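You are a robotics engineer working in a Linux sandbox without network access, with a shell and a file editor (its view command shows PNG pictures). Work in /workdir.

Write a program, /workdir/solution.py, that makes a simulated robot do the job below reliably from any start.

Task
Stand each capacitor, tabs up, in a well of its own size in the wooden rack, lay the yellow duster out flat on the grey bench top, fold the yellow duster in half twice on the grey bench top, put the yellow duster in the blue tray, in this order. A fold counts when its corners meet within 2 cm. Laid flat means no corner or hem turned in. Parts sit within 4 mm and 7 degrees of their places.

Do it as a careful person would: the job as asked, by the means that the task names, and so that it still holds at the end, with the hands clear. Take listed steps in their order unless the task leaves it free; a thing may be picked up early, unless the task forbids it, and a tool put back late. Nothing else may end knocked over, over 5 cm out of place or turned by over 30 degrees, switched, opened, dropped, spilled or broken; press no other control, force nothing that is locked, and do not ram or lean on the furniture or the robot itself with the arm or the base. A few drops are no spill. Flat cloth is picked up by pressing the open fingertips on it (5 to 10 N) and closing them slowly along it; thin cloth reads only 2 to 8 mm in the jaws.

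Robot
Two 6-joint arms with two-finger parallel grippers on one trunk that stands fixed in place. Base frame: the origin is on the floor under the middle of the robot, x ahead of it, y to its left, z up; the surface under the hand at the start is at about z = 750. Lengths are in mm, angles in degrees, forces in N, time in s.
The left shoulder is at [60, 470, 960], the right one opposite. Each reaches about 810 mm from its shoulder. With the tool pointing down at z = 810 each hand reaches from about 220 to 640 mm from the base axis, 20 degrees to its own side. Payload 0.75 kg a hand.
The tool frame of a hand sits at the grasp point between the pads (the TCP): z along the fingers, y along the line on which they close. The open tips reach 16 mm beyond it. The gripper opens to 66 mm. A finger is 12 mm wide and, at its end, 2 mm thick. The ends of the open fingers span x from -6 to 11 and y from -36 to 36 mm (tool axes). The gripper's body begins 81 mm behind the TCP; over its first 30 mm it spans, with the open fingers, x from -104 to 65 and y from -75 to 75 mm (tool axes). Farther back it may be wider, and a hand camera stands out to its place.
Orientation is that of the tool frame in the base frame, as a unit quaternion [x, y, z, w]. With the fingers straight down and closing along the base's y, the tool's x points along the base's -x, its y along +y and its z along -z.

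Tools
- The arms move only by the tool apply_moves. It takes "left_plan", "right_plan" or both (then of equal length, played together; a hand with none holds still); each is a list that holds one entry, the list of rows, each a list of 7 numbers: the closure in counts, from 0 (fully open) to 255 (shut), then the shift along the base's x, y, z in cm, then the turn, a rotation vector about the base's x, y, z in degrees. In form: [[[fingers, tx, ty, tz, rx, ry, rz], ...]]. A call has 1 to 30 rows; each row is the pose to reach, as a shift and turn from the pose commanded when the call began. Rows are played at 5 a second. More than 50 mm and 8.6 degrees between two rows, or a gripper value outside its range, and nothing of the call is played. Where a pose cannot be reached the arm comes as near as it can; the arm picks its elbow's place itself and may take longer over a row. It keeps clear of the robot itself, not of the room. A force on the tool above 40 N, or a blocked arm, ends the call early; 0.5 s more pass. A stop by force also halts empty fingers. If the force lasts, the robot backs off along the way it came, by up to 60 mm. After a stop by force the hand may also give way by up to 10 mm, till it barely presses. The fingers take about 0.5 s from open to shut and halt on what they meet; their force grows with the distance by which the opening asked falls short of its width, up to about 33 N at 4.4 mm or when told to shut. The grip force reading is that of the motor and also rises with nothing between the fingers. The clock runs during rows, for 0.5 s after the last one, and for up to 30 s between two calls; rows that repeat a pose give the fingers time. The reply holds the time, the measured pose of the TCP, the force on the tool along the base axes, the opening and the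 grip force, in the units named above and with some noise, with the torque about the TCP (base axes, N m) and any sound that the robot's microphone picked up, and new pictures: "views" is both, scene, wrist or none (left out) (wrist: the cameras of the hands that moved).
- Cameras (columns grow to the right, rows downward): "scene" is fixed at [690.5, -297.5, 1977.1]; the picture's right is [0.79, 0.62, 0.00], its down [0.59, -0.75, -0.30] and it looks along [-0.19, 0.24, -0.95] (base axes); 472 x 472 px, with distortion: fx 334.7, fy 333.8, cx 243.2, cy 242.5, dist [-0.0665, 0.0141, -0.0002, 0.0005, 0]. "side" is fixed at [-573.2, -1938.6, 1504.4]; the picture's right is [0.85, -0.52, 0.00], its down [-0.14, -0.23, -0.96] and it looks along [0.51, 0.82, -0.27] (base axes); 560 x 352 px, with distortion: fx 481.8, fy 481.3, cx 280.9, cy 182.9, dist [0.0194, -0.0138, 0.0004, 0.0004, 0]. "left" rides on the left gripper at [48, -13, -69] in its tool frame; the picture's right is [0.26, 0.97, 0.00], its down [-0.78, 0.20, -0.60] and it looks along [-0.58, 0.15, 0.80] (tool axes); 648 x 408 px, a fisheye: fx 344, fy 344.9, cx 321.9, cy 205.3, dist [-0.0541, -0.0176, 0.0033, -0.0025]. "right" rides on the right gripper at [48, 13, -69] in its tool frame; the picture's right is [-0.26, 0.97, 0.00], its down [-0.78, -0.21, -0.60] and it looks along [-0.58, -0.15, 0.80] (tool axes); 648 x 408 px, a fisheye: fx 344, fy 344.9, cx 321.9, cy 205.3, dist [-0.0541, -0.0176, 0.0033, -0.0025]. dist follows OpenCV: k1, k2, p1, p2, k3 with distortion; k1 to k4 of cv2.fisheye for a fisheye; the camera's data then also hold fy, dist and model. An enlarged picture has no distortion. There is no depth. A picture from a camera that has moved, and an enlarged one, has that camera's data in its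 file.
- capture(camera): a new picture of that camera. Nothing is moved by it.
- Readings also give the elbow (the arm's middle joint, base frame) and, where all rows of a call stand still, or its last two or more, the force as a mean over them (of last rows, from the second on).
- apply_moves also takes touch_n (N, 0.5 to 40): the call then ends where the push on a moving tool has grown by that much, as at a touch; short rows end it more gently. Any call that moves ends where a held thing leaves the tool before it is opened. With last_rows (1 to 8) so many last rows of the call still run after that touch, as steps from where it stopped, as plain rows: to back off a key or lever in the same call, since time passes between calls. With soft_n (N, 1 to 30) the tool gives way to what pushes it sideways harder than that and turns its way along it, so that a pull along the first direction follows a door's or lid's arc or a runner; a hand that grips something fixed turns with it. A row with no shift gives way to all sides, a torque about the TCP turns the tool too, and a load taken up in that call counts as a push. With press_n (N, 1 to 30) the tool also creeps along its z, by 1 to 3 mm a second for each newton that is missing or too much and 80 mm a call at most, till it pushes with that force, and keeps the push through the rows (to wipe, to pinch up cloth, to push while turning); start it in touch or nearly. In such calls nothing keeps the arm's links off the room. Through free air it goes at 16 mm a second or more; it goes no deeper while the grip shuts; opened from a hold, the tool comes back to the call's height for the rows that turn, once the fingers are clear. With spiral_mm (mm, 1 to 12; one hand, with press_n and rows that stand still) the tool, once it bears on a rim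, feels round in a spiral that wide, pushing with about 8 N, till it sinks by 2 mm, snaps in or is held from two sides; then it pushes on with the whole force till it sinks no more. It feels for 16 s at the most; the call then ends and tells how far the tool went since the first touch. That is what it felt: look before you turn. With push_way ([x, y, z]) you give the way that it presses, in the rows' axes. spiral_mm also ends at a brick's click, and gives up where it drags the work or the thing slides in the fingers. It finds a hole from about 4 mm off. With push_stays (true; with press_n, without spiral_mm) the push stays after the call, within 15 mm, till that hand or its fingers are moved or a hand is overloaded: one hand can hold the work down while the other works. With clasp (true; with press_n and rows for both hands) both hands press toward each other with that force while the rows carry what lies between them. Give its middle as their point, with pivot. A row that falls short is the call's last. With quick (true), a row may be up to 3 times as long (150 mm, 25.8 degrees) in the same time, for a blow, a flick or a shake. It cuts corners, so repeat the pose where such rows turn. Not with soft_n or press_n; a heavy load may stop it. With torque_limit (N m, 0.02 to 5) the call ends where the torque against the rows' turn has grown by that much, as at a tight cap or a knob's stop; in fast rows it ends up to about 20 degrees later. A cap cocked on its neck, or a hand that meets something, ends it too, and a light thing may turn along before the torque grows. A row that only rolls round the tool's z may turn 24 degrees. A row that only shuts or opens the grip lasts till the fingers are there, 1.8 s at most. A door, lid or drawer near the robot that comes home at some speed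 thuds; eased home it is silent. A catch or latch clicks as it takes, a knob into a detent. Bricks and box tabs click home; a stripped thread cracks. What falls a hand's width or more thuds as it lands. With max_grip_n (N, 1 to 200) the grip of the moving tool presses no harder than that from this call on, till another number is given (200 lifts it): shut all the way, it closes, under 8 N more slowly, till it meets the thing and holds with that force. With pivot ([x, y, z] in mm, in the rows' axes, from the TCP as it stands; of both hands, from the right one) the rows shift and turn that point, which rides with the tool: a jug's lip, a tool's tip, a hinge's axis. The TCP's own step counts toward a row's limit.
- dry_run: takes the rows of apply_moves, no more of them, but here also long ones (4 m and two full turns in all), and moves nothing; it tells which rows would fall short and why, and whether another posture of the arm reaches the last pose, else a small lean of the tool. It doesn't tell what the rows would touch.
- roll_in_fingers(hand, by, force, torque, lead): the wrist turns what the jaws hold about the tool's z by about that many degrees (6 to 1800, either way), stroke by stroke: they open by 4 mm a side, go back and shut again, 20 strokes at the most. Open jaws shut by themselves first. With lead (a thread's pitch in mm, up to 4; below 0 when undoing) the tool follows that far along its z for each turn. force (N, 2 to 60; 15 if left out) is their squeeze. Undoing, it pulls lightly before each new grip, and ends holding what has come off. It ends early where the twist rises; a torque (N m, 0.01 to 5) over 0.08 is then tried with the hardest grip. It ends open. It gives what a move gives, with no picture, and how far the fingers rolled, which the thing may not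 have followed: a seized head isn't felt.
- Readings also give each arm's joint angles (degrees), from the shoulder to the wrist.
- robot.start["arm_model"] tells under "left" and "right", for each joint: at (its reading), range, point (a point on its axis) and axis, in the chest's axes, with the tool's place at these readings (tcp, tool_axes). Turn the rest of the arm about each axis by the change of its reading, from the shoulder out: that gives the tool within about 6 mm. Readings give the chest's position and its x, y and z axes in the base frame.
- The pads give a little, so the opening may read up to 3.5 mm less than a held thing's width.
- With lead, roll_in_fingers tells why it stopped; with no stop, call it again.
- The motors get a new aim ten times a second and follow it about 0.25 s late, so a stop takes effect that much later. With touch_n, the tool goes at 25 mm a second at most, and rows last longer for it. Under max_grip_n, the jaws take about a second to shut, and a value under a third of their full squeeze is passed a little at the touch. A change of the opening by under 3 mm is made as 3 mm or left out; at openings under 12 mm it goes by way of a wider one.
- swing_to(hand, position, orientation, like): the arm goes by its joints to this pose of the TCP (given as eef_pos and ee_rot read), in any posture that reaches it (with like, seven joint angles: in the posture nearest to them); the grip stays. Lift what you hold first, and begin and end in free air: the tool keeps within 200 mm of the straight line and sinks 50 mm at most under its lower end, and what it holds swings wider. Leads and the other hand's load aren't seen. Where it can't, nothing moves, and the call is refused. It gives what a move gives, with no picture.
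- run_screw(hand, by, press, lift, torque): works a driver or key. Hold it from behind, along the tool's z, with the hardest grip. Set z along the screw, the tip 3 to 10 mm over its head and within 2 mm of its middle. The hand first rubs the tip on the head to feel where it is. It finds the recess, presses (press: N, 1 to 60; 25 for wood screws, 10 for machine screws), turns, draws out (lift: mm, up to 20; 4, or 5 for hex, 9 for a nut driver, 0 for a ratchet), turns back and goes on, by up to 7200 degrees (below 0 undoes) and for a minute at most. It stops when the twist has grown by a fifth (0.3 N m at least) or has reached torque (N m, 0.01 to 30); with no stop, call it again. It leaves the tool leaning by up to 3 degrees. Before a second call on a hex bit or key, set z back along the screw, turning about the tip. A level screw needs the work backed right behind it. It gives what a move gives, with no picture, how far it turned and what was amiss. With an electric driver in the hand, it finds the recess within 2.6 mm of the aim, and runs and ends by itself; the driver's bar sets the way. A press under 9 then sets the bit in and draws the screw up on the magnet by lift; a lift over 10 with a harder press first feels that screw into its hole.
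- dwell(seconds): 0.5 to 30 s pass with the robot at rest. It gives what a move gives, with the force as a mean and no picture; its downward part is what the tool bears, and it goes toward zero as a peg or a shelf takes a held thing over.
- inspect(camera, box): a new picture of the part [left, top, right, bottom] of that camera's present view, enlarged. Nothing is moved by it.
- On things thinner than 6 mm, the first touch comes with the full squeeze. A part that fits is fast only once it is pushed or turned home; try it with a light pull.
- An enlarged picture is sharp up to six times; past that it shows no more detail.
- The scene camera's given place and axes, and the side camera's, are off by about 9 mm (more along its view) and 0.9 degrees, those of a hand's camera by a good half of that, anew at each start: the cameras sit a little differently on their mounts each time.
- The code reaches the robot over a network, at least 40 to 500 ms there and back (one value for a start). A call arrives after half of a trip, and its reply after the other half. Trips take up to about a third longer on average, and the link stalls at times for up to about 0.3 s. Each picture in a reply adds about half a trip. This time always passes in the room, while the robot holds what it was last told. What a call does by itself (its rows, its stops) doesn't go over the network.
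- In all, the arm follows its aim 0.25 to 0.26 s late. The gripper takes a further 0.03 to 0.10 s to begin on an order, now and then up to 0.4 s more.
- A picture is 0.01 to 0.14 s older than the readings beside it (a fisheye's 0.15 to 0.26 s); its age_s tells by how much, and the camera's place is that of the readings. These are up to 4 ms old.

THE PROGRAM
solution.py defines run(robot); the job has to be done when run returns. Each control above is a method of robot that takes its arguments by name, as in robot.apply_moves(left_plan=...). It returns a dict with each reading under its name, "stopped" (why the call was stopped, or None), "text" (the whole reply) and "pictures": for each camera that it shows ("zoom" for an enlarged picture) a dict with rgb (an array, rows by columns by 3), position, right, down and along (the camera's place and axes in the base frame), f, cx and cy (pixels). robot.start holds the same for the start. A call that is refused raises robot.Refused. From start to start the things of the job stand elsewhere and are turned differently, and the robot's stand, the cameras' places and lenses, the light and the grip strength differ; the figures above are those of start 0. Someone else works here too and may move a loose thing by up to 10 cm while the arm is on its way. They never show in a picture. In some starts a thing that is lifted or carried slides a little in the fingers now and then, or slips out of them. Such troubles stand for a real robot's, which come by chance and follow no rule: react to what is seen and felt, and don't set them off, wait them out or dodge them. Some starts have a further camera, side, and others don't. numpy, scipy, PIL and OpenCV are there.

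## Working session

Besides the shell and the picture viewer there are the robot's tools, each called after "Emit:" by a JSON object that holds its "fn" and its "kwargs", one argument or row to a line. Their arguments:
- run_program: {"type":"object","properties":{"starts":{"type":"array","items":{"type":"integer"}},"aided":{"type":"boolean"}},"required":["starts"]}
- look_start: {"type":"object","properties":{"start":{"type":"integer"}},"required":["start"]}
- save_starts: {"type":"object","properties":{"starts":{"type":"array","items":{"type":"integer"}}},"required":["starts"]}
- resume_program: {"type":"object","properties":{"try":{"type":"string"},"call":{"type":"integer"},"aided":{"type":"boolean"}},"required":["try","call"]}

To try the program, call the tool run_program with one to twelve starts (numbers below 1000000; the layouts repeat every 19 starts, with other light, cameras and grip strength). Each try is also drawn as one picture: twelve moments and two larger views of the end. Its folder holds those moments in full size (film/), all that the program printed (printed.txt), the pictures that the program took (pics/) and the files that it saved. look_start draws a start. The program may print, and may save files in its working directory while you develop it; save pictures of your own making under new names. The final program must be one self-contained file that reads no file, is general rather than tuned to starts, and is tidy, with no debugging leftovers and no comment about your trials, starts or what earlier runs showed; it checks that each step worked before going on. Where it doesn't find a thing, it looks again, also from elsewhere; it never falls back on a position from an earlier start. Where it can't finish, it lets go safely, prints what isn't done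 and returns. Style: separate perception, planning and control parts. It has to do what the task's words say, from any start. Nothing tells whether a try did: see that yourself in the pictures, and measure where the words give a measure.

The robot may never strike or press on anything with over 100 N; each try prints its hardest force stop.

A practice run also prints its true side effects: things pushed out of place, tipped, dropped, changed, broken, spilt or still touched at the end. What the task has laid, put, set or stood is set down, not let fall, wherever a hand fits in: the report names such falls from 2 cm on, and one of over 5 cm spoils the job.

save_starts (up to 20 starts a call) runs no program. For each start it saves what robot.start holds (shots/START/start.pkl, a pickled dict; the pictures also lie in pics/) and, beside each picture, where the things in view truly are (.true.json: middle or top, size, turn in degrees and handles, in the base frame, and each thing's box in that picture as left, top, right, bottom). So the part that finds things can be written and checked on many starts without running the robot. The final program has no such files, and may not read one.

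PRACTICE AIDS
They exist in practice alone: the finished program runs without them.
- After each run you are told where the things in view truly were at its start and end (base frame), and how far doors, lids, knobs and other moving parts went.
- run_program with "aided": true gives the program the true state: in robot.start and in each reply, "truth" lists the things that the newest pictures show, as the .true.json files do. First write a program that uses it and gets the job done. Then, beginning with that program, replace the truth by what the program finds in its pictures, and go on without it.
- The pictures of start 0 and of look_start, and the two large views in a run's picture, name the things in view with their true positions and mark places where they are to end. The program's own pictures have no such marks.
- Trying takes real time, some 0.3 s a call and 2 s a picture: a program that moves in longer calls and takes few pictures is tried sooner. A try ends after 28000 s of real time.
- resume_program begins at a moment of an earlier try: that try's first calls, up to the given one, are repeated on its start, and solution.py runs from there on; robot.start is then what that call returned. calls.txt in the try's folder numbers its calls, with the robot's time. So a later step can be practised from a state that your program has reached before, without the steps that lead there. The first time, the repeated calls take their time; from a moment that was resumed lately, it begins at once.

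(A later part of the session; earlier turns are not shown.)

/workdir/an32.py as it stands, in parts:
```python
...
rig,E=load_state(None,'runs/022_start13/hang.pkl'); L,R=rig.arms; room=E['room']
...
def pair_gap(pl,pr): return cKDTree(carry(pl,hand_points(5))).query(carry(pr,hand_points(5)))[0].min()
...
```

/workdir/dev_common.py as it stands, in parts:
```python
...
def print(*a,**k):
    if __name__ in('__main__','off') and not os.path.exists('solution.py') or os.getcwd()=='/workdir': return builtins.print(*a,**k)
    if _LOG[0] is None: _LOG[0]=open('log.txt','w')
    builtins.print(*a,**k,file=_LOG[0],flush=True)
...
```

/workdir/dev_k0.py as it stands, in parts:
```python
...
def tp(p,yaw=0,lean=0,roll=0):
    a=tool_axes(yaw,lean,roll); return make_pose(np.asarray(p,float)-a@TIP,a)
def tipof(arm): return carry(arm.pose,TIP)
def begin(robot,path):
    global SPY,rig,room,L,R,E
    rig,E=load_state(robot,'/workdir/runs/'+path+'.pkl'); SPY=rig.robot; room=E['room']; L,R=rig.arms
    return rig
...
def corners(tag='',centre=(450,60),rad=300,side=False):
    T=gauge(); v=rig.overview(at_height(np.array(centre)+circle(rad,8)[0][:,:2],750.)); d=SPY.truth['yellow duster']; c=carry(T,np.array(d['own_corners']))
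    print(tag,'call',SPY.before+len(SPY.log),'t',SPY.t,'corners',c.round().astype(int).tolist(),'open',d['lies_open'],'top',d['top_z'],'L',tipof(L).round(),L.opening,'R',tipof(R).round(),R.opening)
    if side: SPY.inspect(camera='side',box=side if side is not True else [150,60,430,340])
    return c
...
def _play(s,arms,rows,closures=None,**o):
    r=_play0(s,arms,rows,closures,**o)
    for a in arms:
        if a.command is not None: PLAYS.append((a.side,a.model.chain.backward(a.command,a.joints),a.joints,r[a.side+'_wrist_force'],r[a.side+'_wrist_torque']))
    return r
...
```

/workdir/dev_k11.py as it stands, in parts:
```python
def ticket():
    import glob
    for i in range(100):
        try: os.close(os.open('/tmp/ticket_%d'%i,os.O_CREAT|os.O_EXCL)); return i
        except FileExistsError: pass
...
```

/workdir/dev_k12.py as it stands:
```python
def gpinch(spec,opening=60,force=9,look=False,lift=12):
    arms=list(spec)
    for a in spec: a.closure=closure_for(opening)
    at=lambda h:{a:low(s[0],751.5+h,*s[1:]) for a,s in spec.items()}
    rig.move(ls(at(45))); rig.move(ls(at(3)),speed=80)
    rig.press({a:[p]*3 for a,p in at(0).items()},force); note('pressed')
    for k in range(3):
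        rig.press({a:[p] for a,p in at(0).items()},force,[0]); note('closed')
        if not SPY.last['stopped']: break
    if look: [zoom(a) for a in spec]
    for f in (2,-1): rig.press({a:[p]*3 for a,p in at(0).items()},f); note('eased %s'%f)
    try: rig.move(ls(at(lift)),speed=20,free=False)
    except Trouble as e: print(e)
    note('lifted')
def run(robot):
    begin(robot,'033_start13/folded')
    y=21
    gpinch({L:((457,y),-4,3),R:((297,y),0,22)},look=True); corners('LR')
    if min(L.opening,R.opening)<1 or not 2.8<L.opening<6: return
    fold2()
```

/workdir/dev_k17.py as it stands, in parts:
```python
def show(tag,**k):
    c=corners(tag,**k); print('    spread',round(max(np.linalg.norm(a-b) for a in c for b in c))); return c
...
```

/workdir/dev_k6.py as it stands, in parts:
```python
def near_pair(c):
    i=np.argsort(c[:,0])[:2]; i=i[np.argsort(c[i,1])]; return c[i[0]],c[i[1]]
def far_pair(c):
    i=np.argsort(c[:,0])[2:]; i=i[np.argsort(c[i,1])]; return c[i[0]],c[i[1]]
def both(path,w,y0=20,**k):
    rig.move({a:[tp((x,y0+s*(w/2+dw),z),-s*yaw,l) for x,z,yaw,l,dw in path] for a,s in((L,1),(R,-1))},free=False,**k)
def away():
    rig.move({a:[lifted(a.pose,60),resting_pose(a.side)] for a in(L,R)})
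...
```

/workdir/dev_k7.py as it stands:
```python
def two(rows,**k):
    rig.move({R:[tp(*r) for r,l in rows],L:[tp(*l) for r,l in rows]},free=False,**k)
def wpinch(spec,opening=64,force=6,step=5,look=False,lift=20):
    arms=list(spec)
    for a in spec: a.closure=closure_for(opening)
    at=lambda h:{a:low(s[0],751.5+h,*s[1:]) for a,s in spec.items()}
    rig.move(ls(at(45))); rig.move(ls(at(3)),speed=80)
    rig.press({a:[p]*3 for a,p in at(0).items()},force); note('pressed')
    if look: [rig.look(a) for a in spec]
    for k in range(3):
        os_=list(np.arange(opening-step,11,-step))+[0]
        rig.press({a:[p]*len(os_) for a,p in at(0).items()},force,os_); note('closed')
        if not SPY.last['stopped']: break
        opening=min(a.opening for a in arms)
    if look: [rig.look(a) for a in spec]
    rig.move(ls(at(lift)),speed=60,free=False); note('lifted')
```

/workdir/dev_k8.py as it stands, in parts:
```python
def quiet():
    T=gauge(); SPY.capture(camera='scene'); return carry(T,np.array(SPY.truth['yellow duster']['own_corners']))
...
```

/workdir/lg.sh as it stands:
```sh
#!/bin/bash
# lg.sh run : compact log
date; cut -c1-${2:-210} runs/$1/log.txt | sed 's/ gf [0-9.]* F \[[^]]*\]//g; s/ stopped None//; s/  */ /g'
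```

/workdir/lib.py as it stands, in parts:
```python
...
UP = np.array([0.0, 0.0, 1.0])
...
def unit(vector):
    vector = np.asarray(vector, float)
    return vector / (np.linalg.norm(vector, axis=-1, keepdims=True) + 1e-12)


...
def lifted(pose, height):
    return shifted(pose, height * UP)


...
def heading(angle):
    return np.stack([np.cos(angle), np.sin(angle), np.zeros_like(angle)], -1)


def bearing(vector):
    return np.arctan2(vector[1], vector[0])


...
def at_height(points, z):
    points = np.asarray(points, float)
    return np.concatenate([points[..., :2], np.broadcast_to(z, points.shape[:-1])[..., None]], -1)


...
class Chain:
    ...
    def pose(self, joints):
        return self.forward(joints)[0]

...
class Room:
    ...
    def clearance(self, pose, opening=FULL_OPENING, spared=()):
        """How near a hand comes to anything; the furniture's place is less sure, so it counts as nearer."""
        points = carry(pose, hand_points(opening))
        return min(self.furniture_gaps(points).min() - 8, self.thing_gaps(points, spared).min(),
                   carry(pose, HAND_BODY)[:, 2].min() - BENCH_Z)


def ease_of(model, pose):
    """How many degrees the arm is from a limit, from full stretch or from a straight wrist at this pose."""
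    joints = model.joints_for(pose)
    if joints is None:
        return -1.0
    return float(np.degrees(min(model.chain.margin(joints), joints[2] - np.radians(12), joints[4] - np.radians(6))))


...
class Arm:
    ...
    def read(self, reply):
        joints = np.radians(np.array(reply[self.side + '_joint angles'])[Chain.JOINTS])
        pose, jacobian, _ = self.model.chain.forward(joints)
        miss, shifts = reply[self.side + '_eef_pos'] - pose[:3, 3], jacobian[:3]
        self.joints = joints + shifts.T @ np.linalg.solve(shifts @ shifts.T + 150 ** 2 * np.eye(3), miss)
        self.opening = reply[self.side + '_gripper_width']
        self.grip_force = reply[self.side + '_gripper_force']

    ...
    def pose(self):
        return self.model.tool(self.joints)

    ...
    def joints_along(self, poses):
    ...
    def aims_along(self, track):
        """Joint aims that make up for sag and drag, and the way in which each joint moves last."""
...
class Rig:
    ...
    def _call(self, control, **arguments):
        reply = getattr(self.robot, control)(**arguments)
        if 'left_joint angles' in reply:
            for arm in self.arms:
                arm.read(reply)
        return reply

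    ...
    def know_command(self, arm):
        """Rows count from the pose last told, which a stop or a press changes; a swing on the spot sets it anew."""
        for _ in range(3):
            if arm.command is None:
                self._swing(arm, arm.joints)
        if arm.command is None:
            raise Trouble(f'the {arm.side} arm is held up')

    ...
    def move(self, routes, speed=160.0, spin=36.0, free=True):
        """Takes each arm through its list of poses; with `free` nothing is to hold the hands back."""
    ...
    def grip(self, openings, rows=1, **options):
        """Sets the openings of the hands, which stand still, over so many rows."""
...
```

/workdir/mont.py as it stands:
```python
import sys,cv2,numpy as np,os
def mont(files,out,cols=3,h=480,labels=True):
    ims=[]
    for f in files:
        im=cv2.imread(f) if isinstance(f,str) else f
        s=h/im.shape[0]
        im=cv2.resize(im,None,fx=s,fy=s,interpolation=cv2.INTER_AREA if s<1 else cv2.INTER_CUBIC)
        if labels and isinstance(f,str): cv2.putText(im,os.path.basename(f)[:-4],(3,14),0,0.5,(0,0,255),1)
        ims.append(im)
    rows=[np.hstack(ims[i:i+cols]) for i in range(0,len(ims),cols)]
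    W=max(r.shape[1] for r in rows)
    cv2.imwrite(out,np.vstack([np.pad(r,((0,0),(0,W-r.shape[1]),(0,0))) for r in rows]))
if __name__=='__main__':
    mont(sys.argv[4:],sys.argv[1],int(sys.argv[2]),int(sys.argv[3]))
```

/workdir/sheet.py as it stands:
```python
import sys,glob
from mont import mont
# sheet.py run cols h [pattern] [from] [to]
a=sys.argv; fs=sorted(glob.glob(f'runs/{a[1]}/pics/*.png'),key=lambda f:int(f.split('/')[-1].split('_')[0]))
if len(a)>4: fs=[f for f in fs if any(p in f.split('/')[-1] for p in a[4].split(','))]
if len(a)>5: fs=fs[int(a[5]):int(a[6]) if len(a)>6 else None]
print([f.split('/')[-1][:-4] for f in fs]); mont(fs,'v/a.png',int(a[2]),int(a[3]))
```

```bash
cd /workdir; cat > dev_k19.py <<'EOF'
def state(tag):
    c=quiet(); print(tag,c.round().astype(int).tolist(),'spread',round(max(np.linalg.norm(a-b) for a in c for b in c)),L.opening,R.opening,SPY.last.get('stopped')); return c
def row(y,z,xr=297,xl=453):
    t=np.clip((60-y)/100,0,1)
    return (((xr,y,z),10*(1-t),25-3*t,20-10*t),((xl,y,z),0,2+5*t,-17*t))
def quick(rows):
    arms=[R,L]
    for a in arms: rig.know_command(a)
    cmds=[[a.model.chain.pose(j) for j in a.aims_along(a.joints_along([tp(*r[i]) for r in rows]))[0]] for i,a in enumerate(arms)]
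    r=rig._play(arms,list(zip(*cmds)),quick=True); print('   quick',r['stopped'],r['t'])
def turned(x,z,ang,y=20):
    h=heading(np.radians(ang))*78; m=np.array([x,y,z],float)
    return ((m-h,ang,24,0),(m+h,ang,0,0))
def run(robot):
    begin(robot,'053_start13/folded')
    gpinch({L:((457,24),-4,3),R:((297,24),0,22)}); state('LR')
    if min(L.opening,R.opening)<1: return
    two([row(24,905),row(-5,910)],speed=110); state('hang')
    two([row(-5+d,z) for d,z in((15,878),(50,845),(105,795),(135,770),(143,765))],speed=100); state('plus')
    two([row(90,850),row(120,905),row(150,900)],speed=100); rig._call('dwell',seconds=1.5); state('hang')
    quick([row(60,872),row(-10,815),row(-25,785),row(-25,785)]); state('quick')
    two([row(-28,765)],speed=60); state('quick down'); corners('q',centre=(380,40),rad=150)
    two([row(20,850),row(40,915)],speed=100); state('hang')
    two([turned(360,915,30),turned(320,915,60),turned(280,915,85),turned(225,915,88)],speed=110); state('turned')
    two([turned(226,845,88)],speed=80); state('in gap')
    two([turned(270,800,88),turned(330,770,88),turned(405,765,88)],speed=100); state('scraped')
    rig.grip({L:30,R:30},rows=1); away(); show('end',centre=(350,20),rad=150)
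EOF
python3 build.py dev_k0.py dev_k6.py dev_k7.py dev_k8.py dev_k9.py dev_k11.py dev_k12.py dev_k17.py dev_k19.py
cat > an35.py <<'EOF'
from an32 import *
exec(open('dev_k19.py').read())
for r in [row(24,905),row(-5,910),row(138,765),row(150,900),row(-10,815),row(-28,765),turned(360,915,30),turned(320,915,60),turned(280,915,85),turned(225,915,88),turned(226,845,88),turned(270,800,88),turned(330,770,88),turned(405,765,88)]:
    pr,pl=tp(*r[0]),tp(*r[1]); print(np.round(r[0][0]),round(ease_of(R.model,pr)),round(ease_of(L.model,pl)),round(room.clearance(pr,5)),round(room.clearance(pl,5)),round(pair_gap(pl,pr)))
EOF
python3 an35.py
```

```text
[ 297   24  905] 37 19 100 202 22
[297  -5 910] 40 17 107 184 25
[ 297  138  765] 16 25 8 84 18
[ 297  150  900] 23 37 94 187 18
[297 -10 815] 27 14 30 121 25
[297 -28 765] 23 9 10 67 26
[292. -19. 915.] 45 26 115 225 34
[281. -48. 915.] 35 42 116 184 34
[273. -58. 915.] 38 33 112 124 34
[222. -58. 915.] 35 23 81 86 34
[223. -58. 845.] 23 23 33 39 34
[267. -58. 800.] 20 29 25 43 34
[327. -58. 770.] 22 34 28 72 34
[402. -58. 765.] 30 26 23 86 34
```

Emit:
{"fn": "resume_program", "kwargs": {
  "try": "runs/053_start13",
  "call": 419,
  "aided": true
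}}

```text
start 13: the program ran to its end; ended at 765 s after 31 calls; force stops 0; side effects: none; picture: runs/055_start13/film.png
truly, at the start (base frame, mm): wooden capacitor rack middle [621.0, 366.0, 764.0], turned -72.0 degrees; blue capacitor middle [427.0, 353.0, 782.0], turned -123.0 degrees; blue capacitor middle [353.0, 551.0, 782.0], turned -109.0 degrees; white capacitor middle [352.0, 221.0, 785.0], turned -55.0 degrees; white capacitor middle [349.0, 462.0, 785.0], turned -62.0 degrees; silver capacitor middle [417.0, 456.0, 789.0], turned -81.0 degrees; silver capacitor middle [478.0, 445.0, 789.0], turned -80.0 degrees; black capacitor middle [476.0, 505.0, 793.0], turned -93.0 degrees; black capacitor middle [310.0, 282.0, 793.0], turned -96.0 degrees; yellow duster middle [431.0, 66.0, 768.0], its own corners [[517.0, 90.0, 751.0], [569.0, 37.0, 763.0], [298.0, 75.0, 752.0], [399.0, 164.0, 751.0]], 26% lying open; grey bench top top [600.0, 115.0, 750.0], turned 90.0 degrees; duster tray top [450.0, -250.0, 754.0], turned -90.0 degrees; blue tray middle [450.0, -250.0, 765.0], turned -90.0 degrees
truly, at the end (base frame, mm): wooden capacitor rack middle [622.0, 366.0, 764.0], turned -72.0 degrees; blue capacitor middle [630.0, 461.0, 790.0], turned -113.0 degrees; blue capacitor middle [575.0, 443.0, 790.0], turned -139.0 degrees; white capacitor middle [592.0, 392.0, 793.0], turned -25.0 degrees; white capacitor middle [647.0, 409.0, 793.0], turned -52.0 degrees; silver capacitor middle [608.0, 337.0, 797.0], turned -89.0 degrees; silver capacitor middle [664.0, 354.0, 797.0], turned -111.0 degrees; black capacitor middle [682.0, 296.0, 801.0], turned -73.0 degrees; black capacitor middle [627.0, 278.0, 801.0], turned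 -117.0 degrees; yellow duster middle [348.0, 28.0, 754.0], its own corners [[296.0, 129.0, 751.0], [280.0, 123.0, 759.0], [282.0, 126.0, 755.0], [279.0, 120.0, 754.0]], 26% lying open; grey bench top top [600.0, 115.0, 750.0], turned 90.0 degrees; duster tray top [449.0, -251.0, 754.0], turned -90.0 degrees; blue tray middle [449.0, -251.0, 765.0], turned -90.0 degrees; wire brush middle [380.0, -750.0, 770.0], turned 160.0 degrees; steel motor plate middle [120.0, -750.0, 753.0], turned 90.0 degrees
```

```bash
cd /workdir; ./lg.sh 055_start13 170 | grep -v "^ [a-z]* .*l op"; python3 sheet.py 055_start13 4 330 zoom,left 1
```

```text
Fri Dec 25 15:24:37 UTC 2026
LR [[480, -102, 751], [482, 144, 753], [481, 144, 751], [474, -104, 751]] spread 248 3.8 3.5 None
hang [[479, -11, 781], [471, 13, 780], [472, 12, 778], [472, -3, 776]] spread 25 3.5 3.5 None
plus [[470, 6, 751], [472, 26, 751], [470, 19, 752], [471, 19, 754]] spread 20 3.8 3.5 None
hang [[475, 142, 773], [470, 166, 774], [471, 162, 772], [467, 149, 769]] spread 25 3.5 3.5 None
 quick None 741.7
quick [[480, 79, 753], [463, 100, 760], [467, 97, 755], [465, 96, 753]] spread 28 3.5 3.5 None
quick down [[484, 74, 752], [469, 98, 759], [473, 95, 755], [471, 94, 753]] spread 29 3.5 3.5 None
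q call 439 t 743.6 corners [[485, 73, 752], [470, 98, 759], [474, 95, 755], [471, 93, 753]] open 0.25 top 784.0 L [453. -28. 768.] 3.5 R [297. -28. 765.] 3.5
hang [[478, 39, 792], [472, 72, 792], [473, 64, 789], [464, 56, 784]] spread 34 3.5 3.5 None
turned [[237, 118, 787], [190, 116, 794], [195, 118, 793], [201, 103, 785]] spread 48 3.5 3.2 None
in gap [[235, 116, 716], [195, 115, 722], [201, 117, 720], [205, 102, 712]] spread 40 3.5 3.2 None
scraped [[298, 125, 751], [282, 119, 758], [284, 122, 754], [282, 116, 753]] spread 18 3.5 3.5 None
end call 450 t 764.2 corners [[298, 125, 751], [282, 119, 759], [284, 122, 755], [281, 116, 754]] open 0.26 top 770.0 L [ 260. 499. 1027.] 30.5 R [ 279. -441. 1002.] 
 spread 19
['501_zoom', '512_zoom']
```

```bash
cd /workdir
rm -f /tmp/ticket_*; cat > dev_k20.py <<'EOF'
def fold1s(c,alpha,bias=3):
    r0,l0=near_pair(c); r1,l1=far_pair(c)
    mr,ml=(r0+r1)/2,(l0+l1)/2; e=unit(at_height(ml-mr,0)); n=np.cross(e,UP); yaw=np.degrees(bearing(e)); k=133*np.radians(alpha)
    a,b=mr+13*e+(bias+k)*n,ml-13*e+(bias-k)*n
    gpinch({R:(a,yaw,12),L:(b,yaw-180,12)},opening=50,force=7)
    w=np.linalg.norm(tipof(L)-tipof(R))
    both([(490,945,90,25,3)],w,y0=25,speed=110)
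    both([(470,918,90,25,3),(430,885,90,25,3),(335,800,90,20,3),(303,768,90,15,2),(295,762,90,15,2)],w,y0=25,speed=110)
    rig.grip({L:30,R:30},rows=1); rig.move({a:[lifted(a.pose,60)] for a in(L,R)})
    return state('fold 1')
def run(robot):
    begin(robot,'053_start13/dragged')
    alpha,off=[(1.3,2),(2.2,3)][ticket()]; print(alpha,off)
    c=fold1s(quiet(),alpha); y=c[:,1].mean()+off
    away()
    gpinch({L:((457,y),-4,4),R:((297,y),0,22)}); state('LR')
    if min(L.opening,R.opening)<1: return
    two([row(40,905),row(135,910)],speed=110); state('hang')
    two([row(135-d,z) for d,z in((15,878),(50,845),(105,795),(135,770),(143,765))],speed=100); state('minus')
    two([row(60,850),row(100,905),row(135,905)],speed=100); state('hang')
    two([row(135-d,z) for d,z in((4,875),(20,845),(70,795),(110,770),(143,765))],speed=100); state('steep')
    rig.grip({L:30,R:30},rows=1); rig.move({a:[lifted(a.pose,60)] for a in(L,R)}); state('end')
EOF
python3 build.py dev_k0.py dev_k6.py dev_k7.py dev_k8.py dev_k9.py dev_k11.py dev_k12.py dev_k17.py dev_k19.py dev_k20.py
```

```text
(no output)
```

Emit:
{"fn": "resume_program", "kwargs": {
  "try": "runs/053_start13",
  "call": 406,
  "aided": true
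}}

```text
start 13: the program ran to its end; ended at 750 s after 33 calls; force stops 0; side effects: none; picture: runs/056_start13/film.png
truly, at the start (base frame, mm): wooden capacitor rack middle [621.0, 366.0, 764.0], turned -72.0 degrees; blue capacitor middle [427.0, 353.0, 782.0], turned -123.0 degrees; blue capacitor middle [353.0, 551.0, 782.0], turned -109.0 degrees; white capacitor middle [352.0, 221.0, 785.0], turned -55.0 degrees; white capacitor middle [349.0, 462.0, 785.0], turned -62.0 degrees; silver capacitor middle [417.0, 456.0, 789.0], turned -81.0 degrees; silver capacitor middle [478.0, 445.0, 789.0], turned -80.0 degrees; black capacitor middle [476.0, 505.0, 793.0], turned -93.0 degrees; black capacitor middle [310.0, 282.0, 793.0], turned -96.0 degrees; yellow duster middle [431.0, 66.0, 768.0], its own corners [[517.0, 90.0, 751.0], [569.0, 37.0, 763.0], [298.0, 75.0, 752.0], [399.0, 164.0, 751.0]], 26% lying open; grey bench top top [600.0, 115.0, 750.0], turned 90.0 degrees; duster tray top [450.0, -250.0, 754.0], turned -90.0 degrees; blue tray middle [450.0, -250.0, 765.0], turned -90.0 degrees
truly, at the end (base frame, mm): wooden capacitor rack middle [622.0, 366.0, 764.0], turned -72.0 degrees; blue capacitor middle [630.0, 461.0, 790.0], turned -113.0 degrees; blue capacitor middle [575.0, 443.0, 790.0], turned -139.0 degrees; white capacitor middle [592.0, 392.0, 793.0], turned -25.0 degrees; white capacitor middle [647.0, 409.0, 793.0], turned -52.0 degrees; silver capacitor middle [608.0, 337.0, 797.0], turned -89.0 degrees; silver capacitor middle [664.0, 354.0, 797.0], turned -111.0 degrees; black capacitor middle [682.0, 296.0, 801.0], turned -73.0 degrees; black capacitor middle [627.0, 278.0, 801.0], turned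 -117.0 degrees; yellow duster middle [377.0, 46.0, 756.0], its own corners [[485.0, 83.0, 755.0], [472.0, 118.0, 753.0], [471.0, 116.0, 751.0], [470.0, 104.0, 751.0]], 27% lying open; grey bench top top [600.0, 115.0, 750.0], turned 90.0 degrees; duster tray top [449.0, -251.0, 754.0], turned -90.0 degrees; blue tray middle [449.0, -251.0, 765.0], turned -90.0 degrees
```

Emit:
{"fn": "resume_program", "kwargs": {
  "try": "runs/053_start13",
  "call": 406,
  "aided": true
}}

```text
start 13: the program ran to its end; ended at 747 s after 33 calls; force stops 0; side effects: none; picture: runs/057_start13/film.png
truly, at the start (base frame, mm): wooden capacitor rack middle [621.0, 366.0, 764.0], turned -72.0 degrees; blue capacitor middle [427.0, 353.0, 782.0], turned -123.0 degrees; blue capacitor middle [353.0, 551.0, 782.0], turned -109.0 degrees; white capacitor middle [352.0, 221.0, 785.0], turned -55.0 degrees; white capacitor middle [349.0, 462.0, 785.0], turned -62.0 degrees; silver capacitor middle [417.0, 456.0, 789.0], turned -81.0 degrees; silver capacitor middle [478.0, 445.0, 789.0], turned -80.0 degrees; black capacitor middle [476.0, 505.0, 793.0], turned -93.0 degrees; black capacitor middle [310.0, 282.0, 793.0], turned -96.0 degrees; yellow duster middle [431.0, 66.0, 768.0], its own corners [[517.0, 90.0, 751.0], [569.0, 37.0, 763.0], [298.0, 75.0, 752.0], [399.0, 164.0, 751.0]], 26% lying open; grey bench top top [600.0, 115.0, 750.0], turned 90.0 degrees; duster tray top [450.0, -250.0, 754.0], turned -90.0 degrees; blue tray middle [450.0, -250.0, 765.0], turned -90.0 degrees
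truly, at the end (base frame, mm): wooden capacitor rack middle [622.0, 366.0, 764.0], turned -72.0 degrees; blue capacitor middle [630.0, 461.0, 790.0], turned -113.0 degrees; blue capacitor middle [575.0, 443.0, 790.0], turned -139.0 degrees; white capacitor middle [592.0, 392.0, 793.0], turned -25.0 degrees; white capacitor middle [647.0, 409.0, 793.0], turned -52.0 degrees; silver capacitor middle [608.0, 337.0, 797.0], turned -89.0 degrees; silver capacitor middle [664.0, 354.0, 797.0], turned -111.0 degrees; black capacitor middle [682.0, 296.0, 801.0], turned -73.0 degrees; black capacitor middle [627.0, 278.0, 801.0], turned -117.0 degrees; yellow duster middle [369.0, 38.0, 759.0], its own corners [[449.0, 91.0, 751.0], [471.0, 85.0, 760.0], [461.0, 124.0, 764.0], [443.0, 116.0, 761.0]], 26% lying open; grey bench top top [600.0, 115.0, 750.0], turned 90.0 degrees; duster tray top [449.0, -251.0, 754.0], turned -90.0 degrees; blue tray middle [449.0, -251.0, 765.0], turned -90.0 degrees
```

```bash
cd /workdir; for r in 056 057; do ./lg.sh ${r}_start13 170 | grep -v "^ \(closed\|eased\|lifted\).*l op"; done
```

```text
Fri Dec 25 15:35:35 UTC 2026
1.3 2
 pressed t 683.7 l op 50.2 tip [ 465.6 152.5 753.6] r op 49.7 tip [ 465.9 -110.5 752.2]
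fold 1 [[479, -122, 751], [477, 172, 753], [471, 174, 751], [469, -123, 751]] spread 297 30.2 30.2 None
 pressed t 716.5 l op 60.5 tip [ 457.8 26.5 753.8] r op 59.7 tip [ 298.5 26. 752.9]
LR [[477, -101, 751], [473, 149, 754], [471, 152, 751], [469, -103, 751]] spread 255 2.4 3.8 None
hang [[478, 115, 787], [464, 154, 784], [462, 153, 777], [464, 136, 781]] spread 42 2.4 3.8 None
minus [[488, 83, 754], [472, 119, 755], [472, 119, 751], [474, 104, 751]] spread 40 2.4 3.8 None
hang [[476, 102, 787], [467, 155, 781], [464, 156, 771], [465, 136, 778]] spread 58 2.4 3.8 None
steep [[487, 79, 755], [475, 114, 753], [473, 112, 751], [472, 100, 751]] spread 37 2.4 3.8 None
end [[487, 79, 755], [474, 114, 753], [473, 112, 751], [472, 100, 751]] spread 37 30.5 29.7 None
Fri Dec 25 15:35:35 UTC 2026
2.2 3
 pressed t 683.7 l op 50.2 tip [ 462.1 151.9 753.6] r op 49.7 tip [ 468.5 -108.9 752.2]
fold 1 [[458, -130, 751], [477, 157, 754], [471, 183, 757], [414, -70, 751]] spread 313 30.5 30.2 None
 pressed t 717.7 l op 60.5 tip [ 458.2 36.5 753.9] r op 59.9 tip [ 298.5 37.2 753. ]
LR [[439, -103, 752], [475, 125, 754], [466, 162, 755], [420, -51, 751]] spread 266 3.5 3.0 None
hang [[443, 125, 761], [462, 155, 820], [451, 168, 782], [446, 153, 792]] spread 69 3.5 3.0 None
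minus [[445, 107, 751], [469, 80, 756], [459, 116, 770], [456, 111, 764]] spread 40 3.5 3.0 None
hang [[442, 134, 759], [463, 157, 816], [453, 169, 779], [458, 151, 777]] spread 65 3.5 2.7 None
steep [[451, 86, 751], [473, 80, 758], [464, 119, 765], [445, 111, 762]] spread 42 3.5 3.0 None
end [[451, 87, 751], [473, 81, 760], [463, 120, 764], [445, 112, 761]] spread 42 30.5 30.0 None
```

```bash
cd /workdir && ls && wc -l src/*.py
```

```text
an1.py
an10.py
an11.py
an12.py
an13.py
an14.py
an15.py
an16.py
an17.py
an18.py
an19.py
an2.py
an20.py
an21.py
an22.py
an23.py
an24.py
an25.py
an26.py
an27.py
an28.py
an29.py
an3.py
an30.py
an31.py
an32.py
an33.py
an34.py
an35.py
an4.py
an5.py
an6.py
an7.py
an8.py
an9.py
build.py
cal.pkl
cal_0.pkl
cal_12.pkl
dev_c1.py
dev_caps.py
dev_common.py
dev_ctl.py
dev_d1.py
dev_k0.py
dev_k1.py
dev_k10.py
dev_k11.py
dev_k12.py
dev_k13.py
dev_k14.py
dev_k15.py
dev_k16.py
dev_k17.py
dev_k18.py
dev_k19.py
dev_k2.py
dev_k20.py
dev_k3.py
dev_k4.py
dev_k5.py
dev_k6.py
dev_k7.py
dev_k8.py
dev_k9.py
dev_p1.py
dev_survey.py
geo.py
lg.sh
lib.py
mont.py
off.py
pics
runs
sheet.py
shots
solution.py
src
start0
v
   56 src/a_head.py
  284 src/b_geometry.py
  303 src/c_perception.py
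  171 src/d_capacitors.py
  112 src/e_duster.py
   92 src/f_calibration.py
  255 src/g_planning.py
  266 src/h_control.py
  104 src/j_survey.py
  185 src/k_racking.py
 1828 total
```

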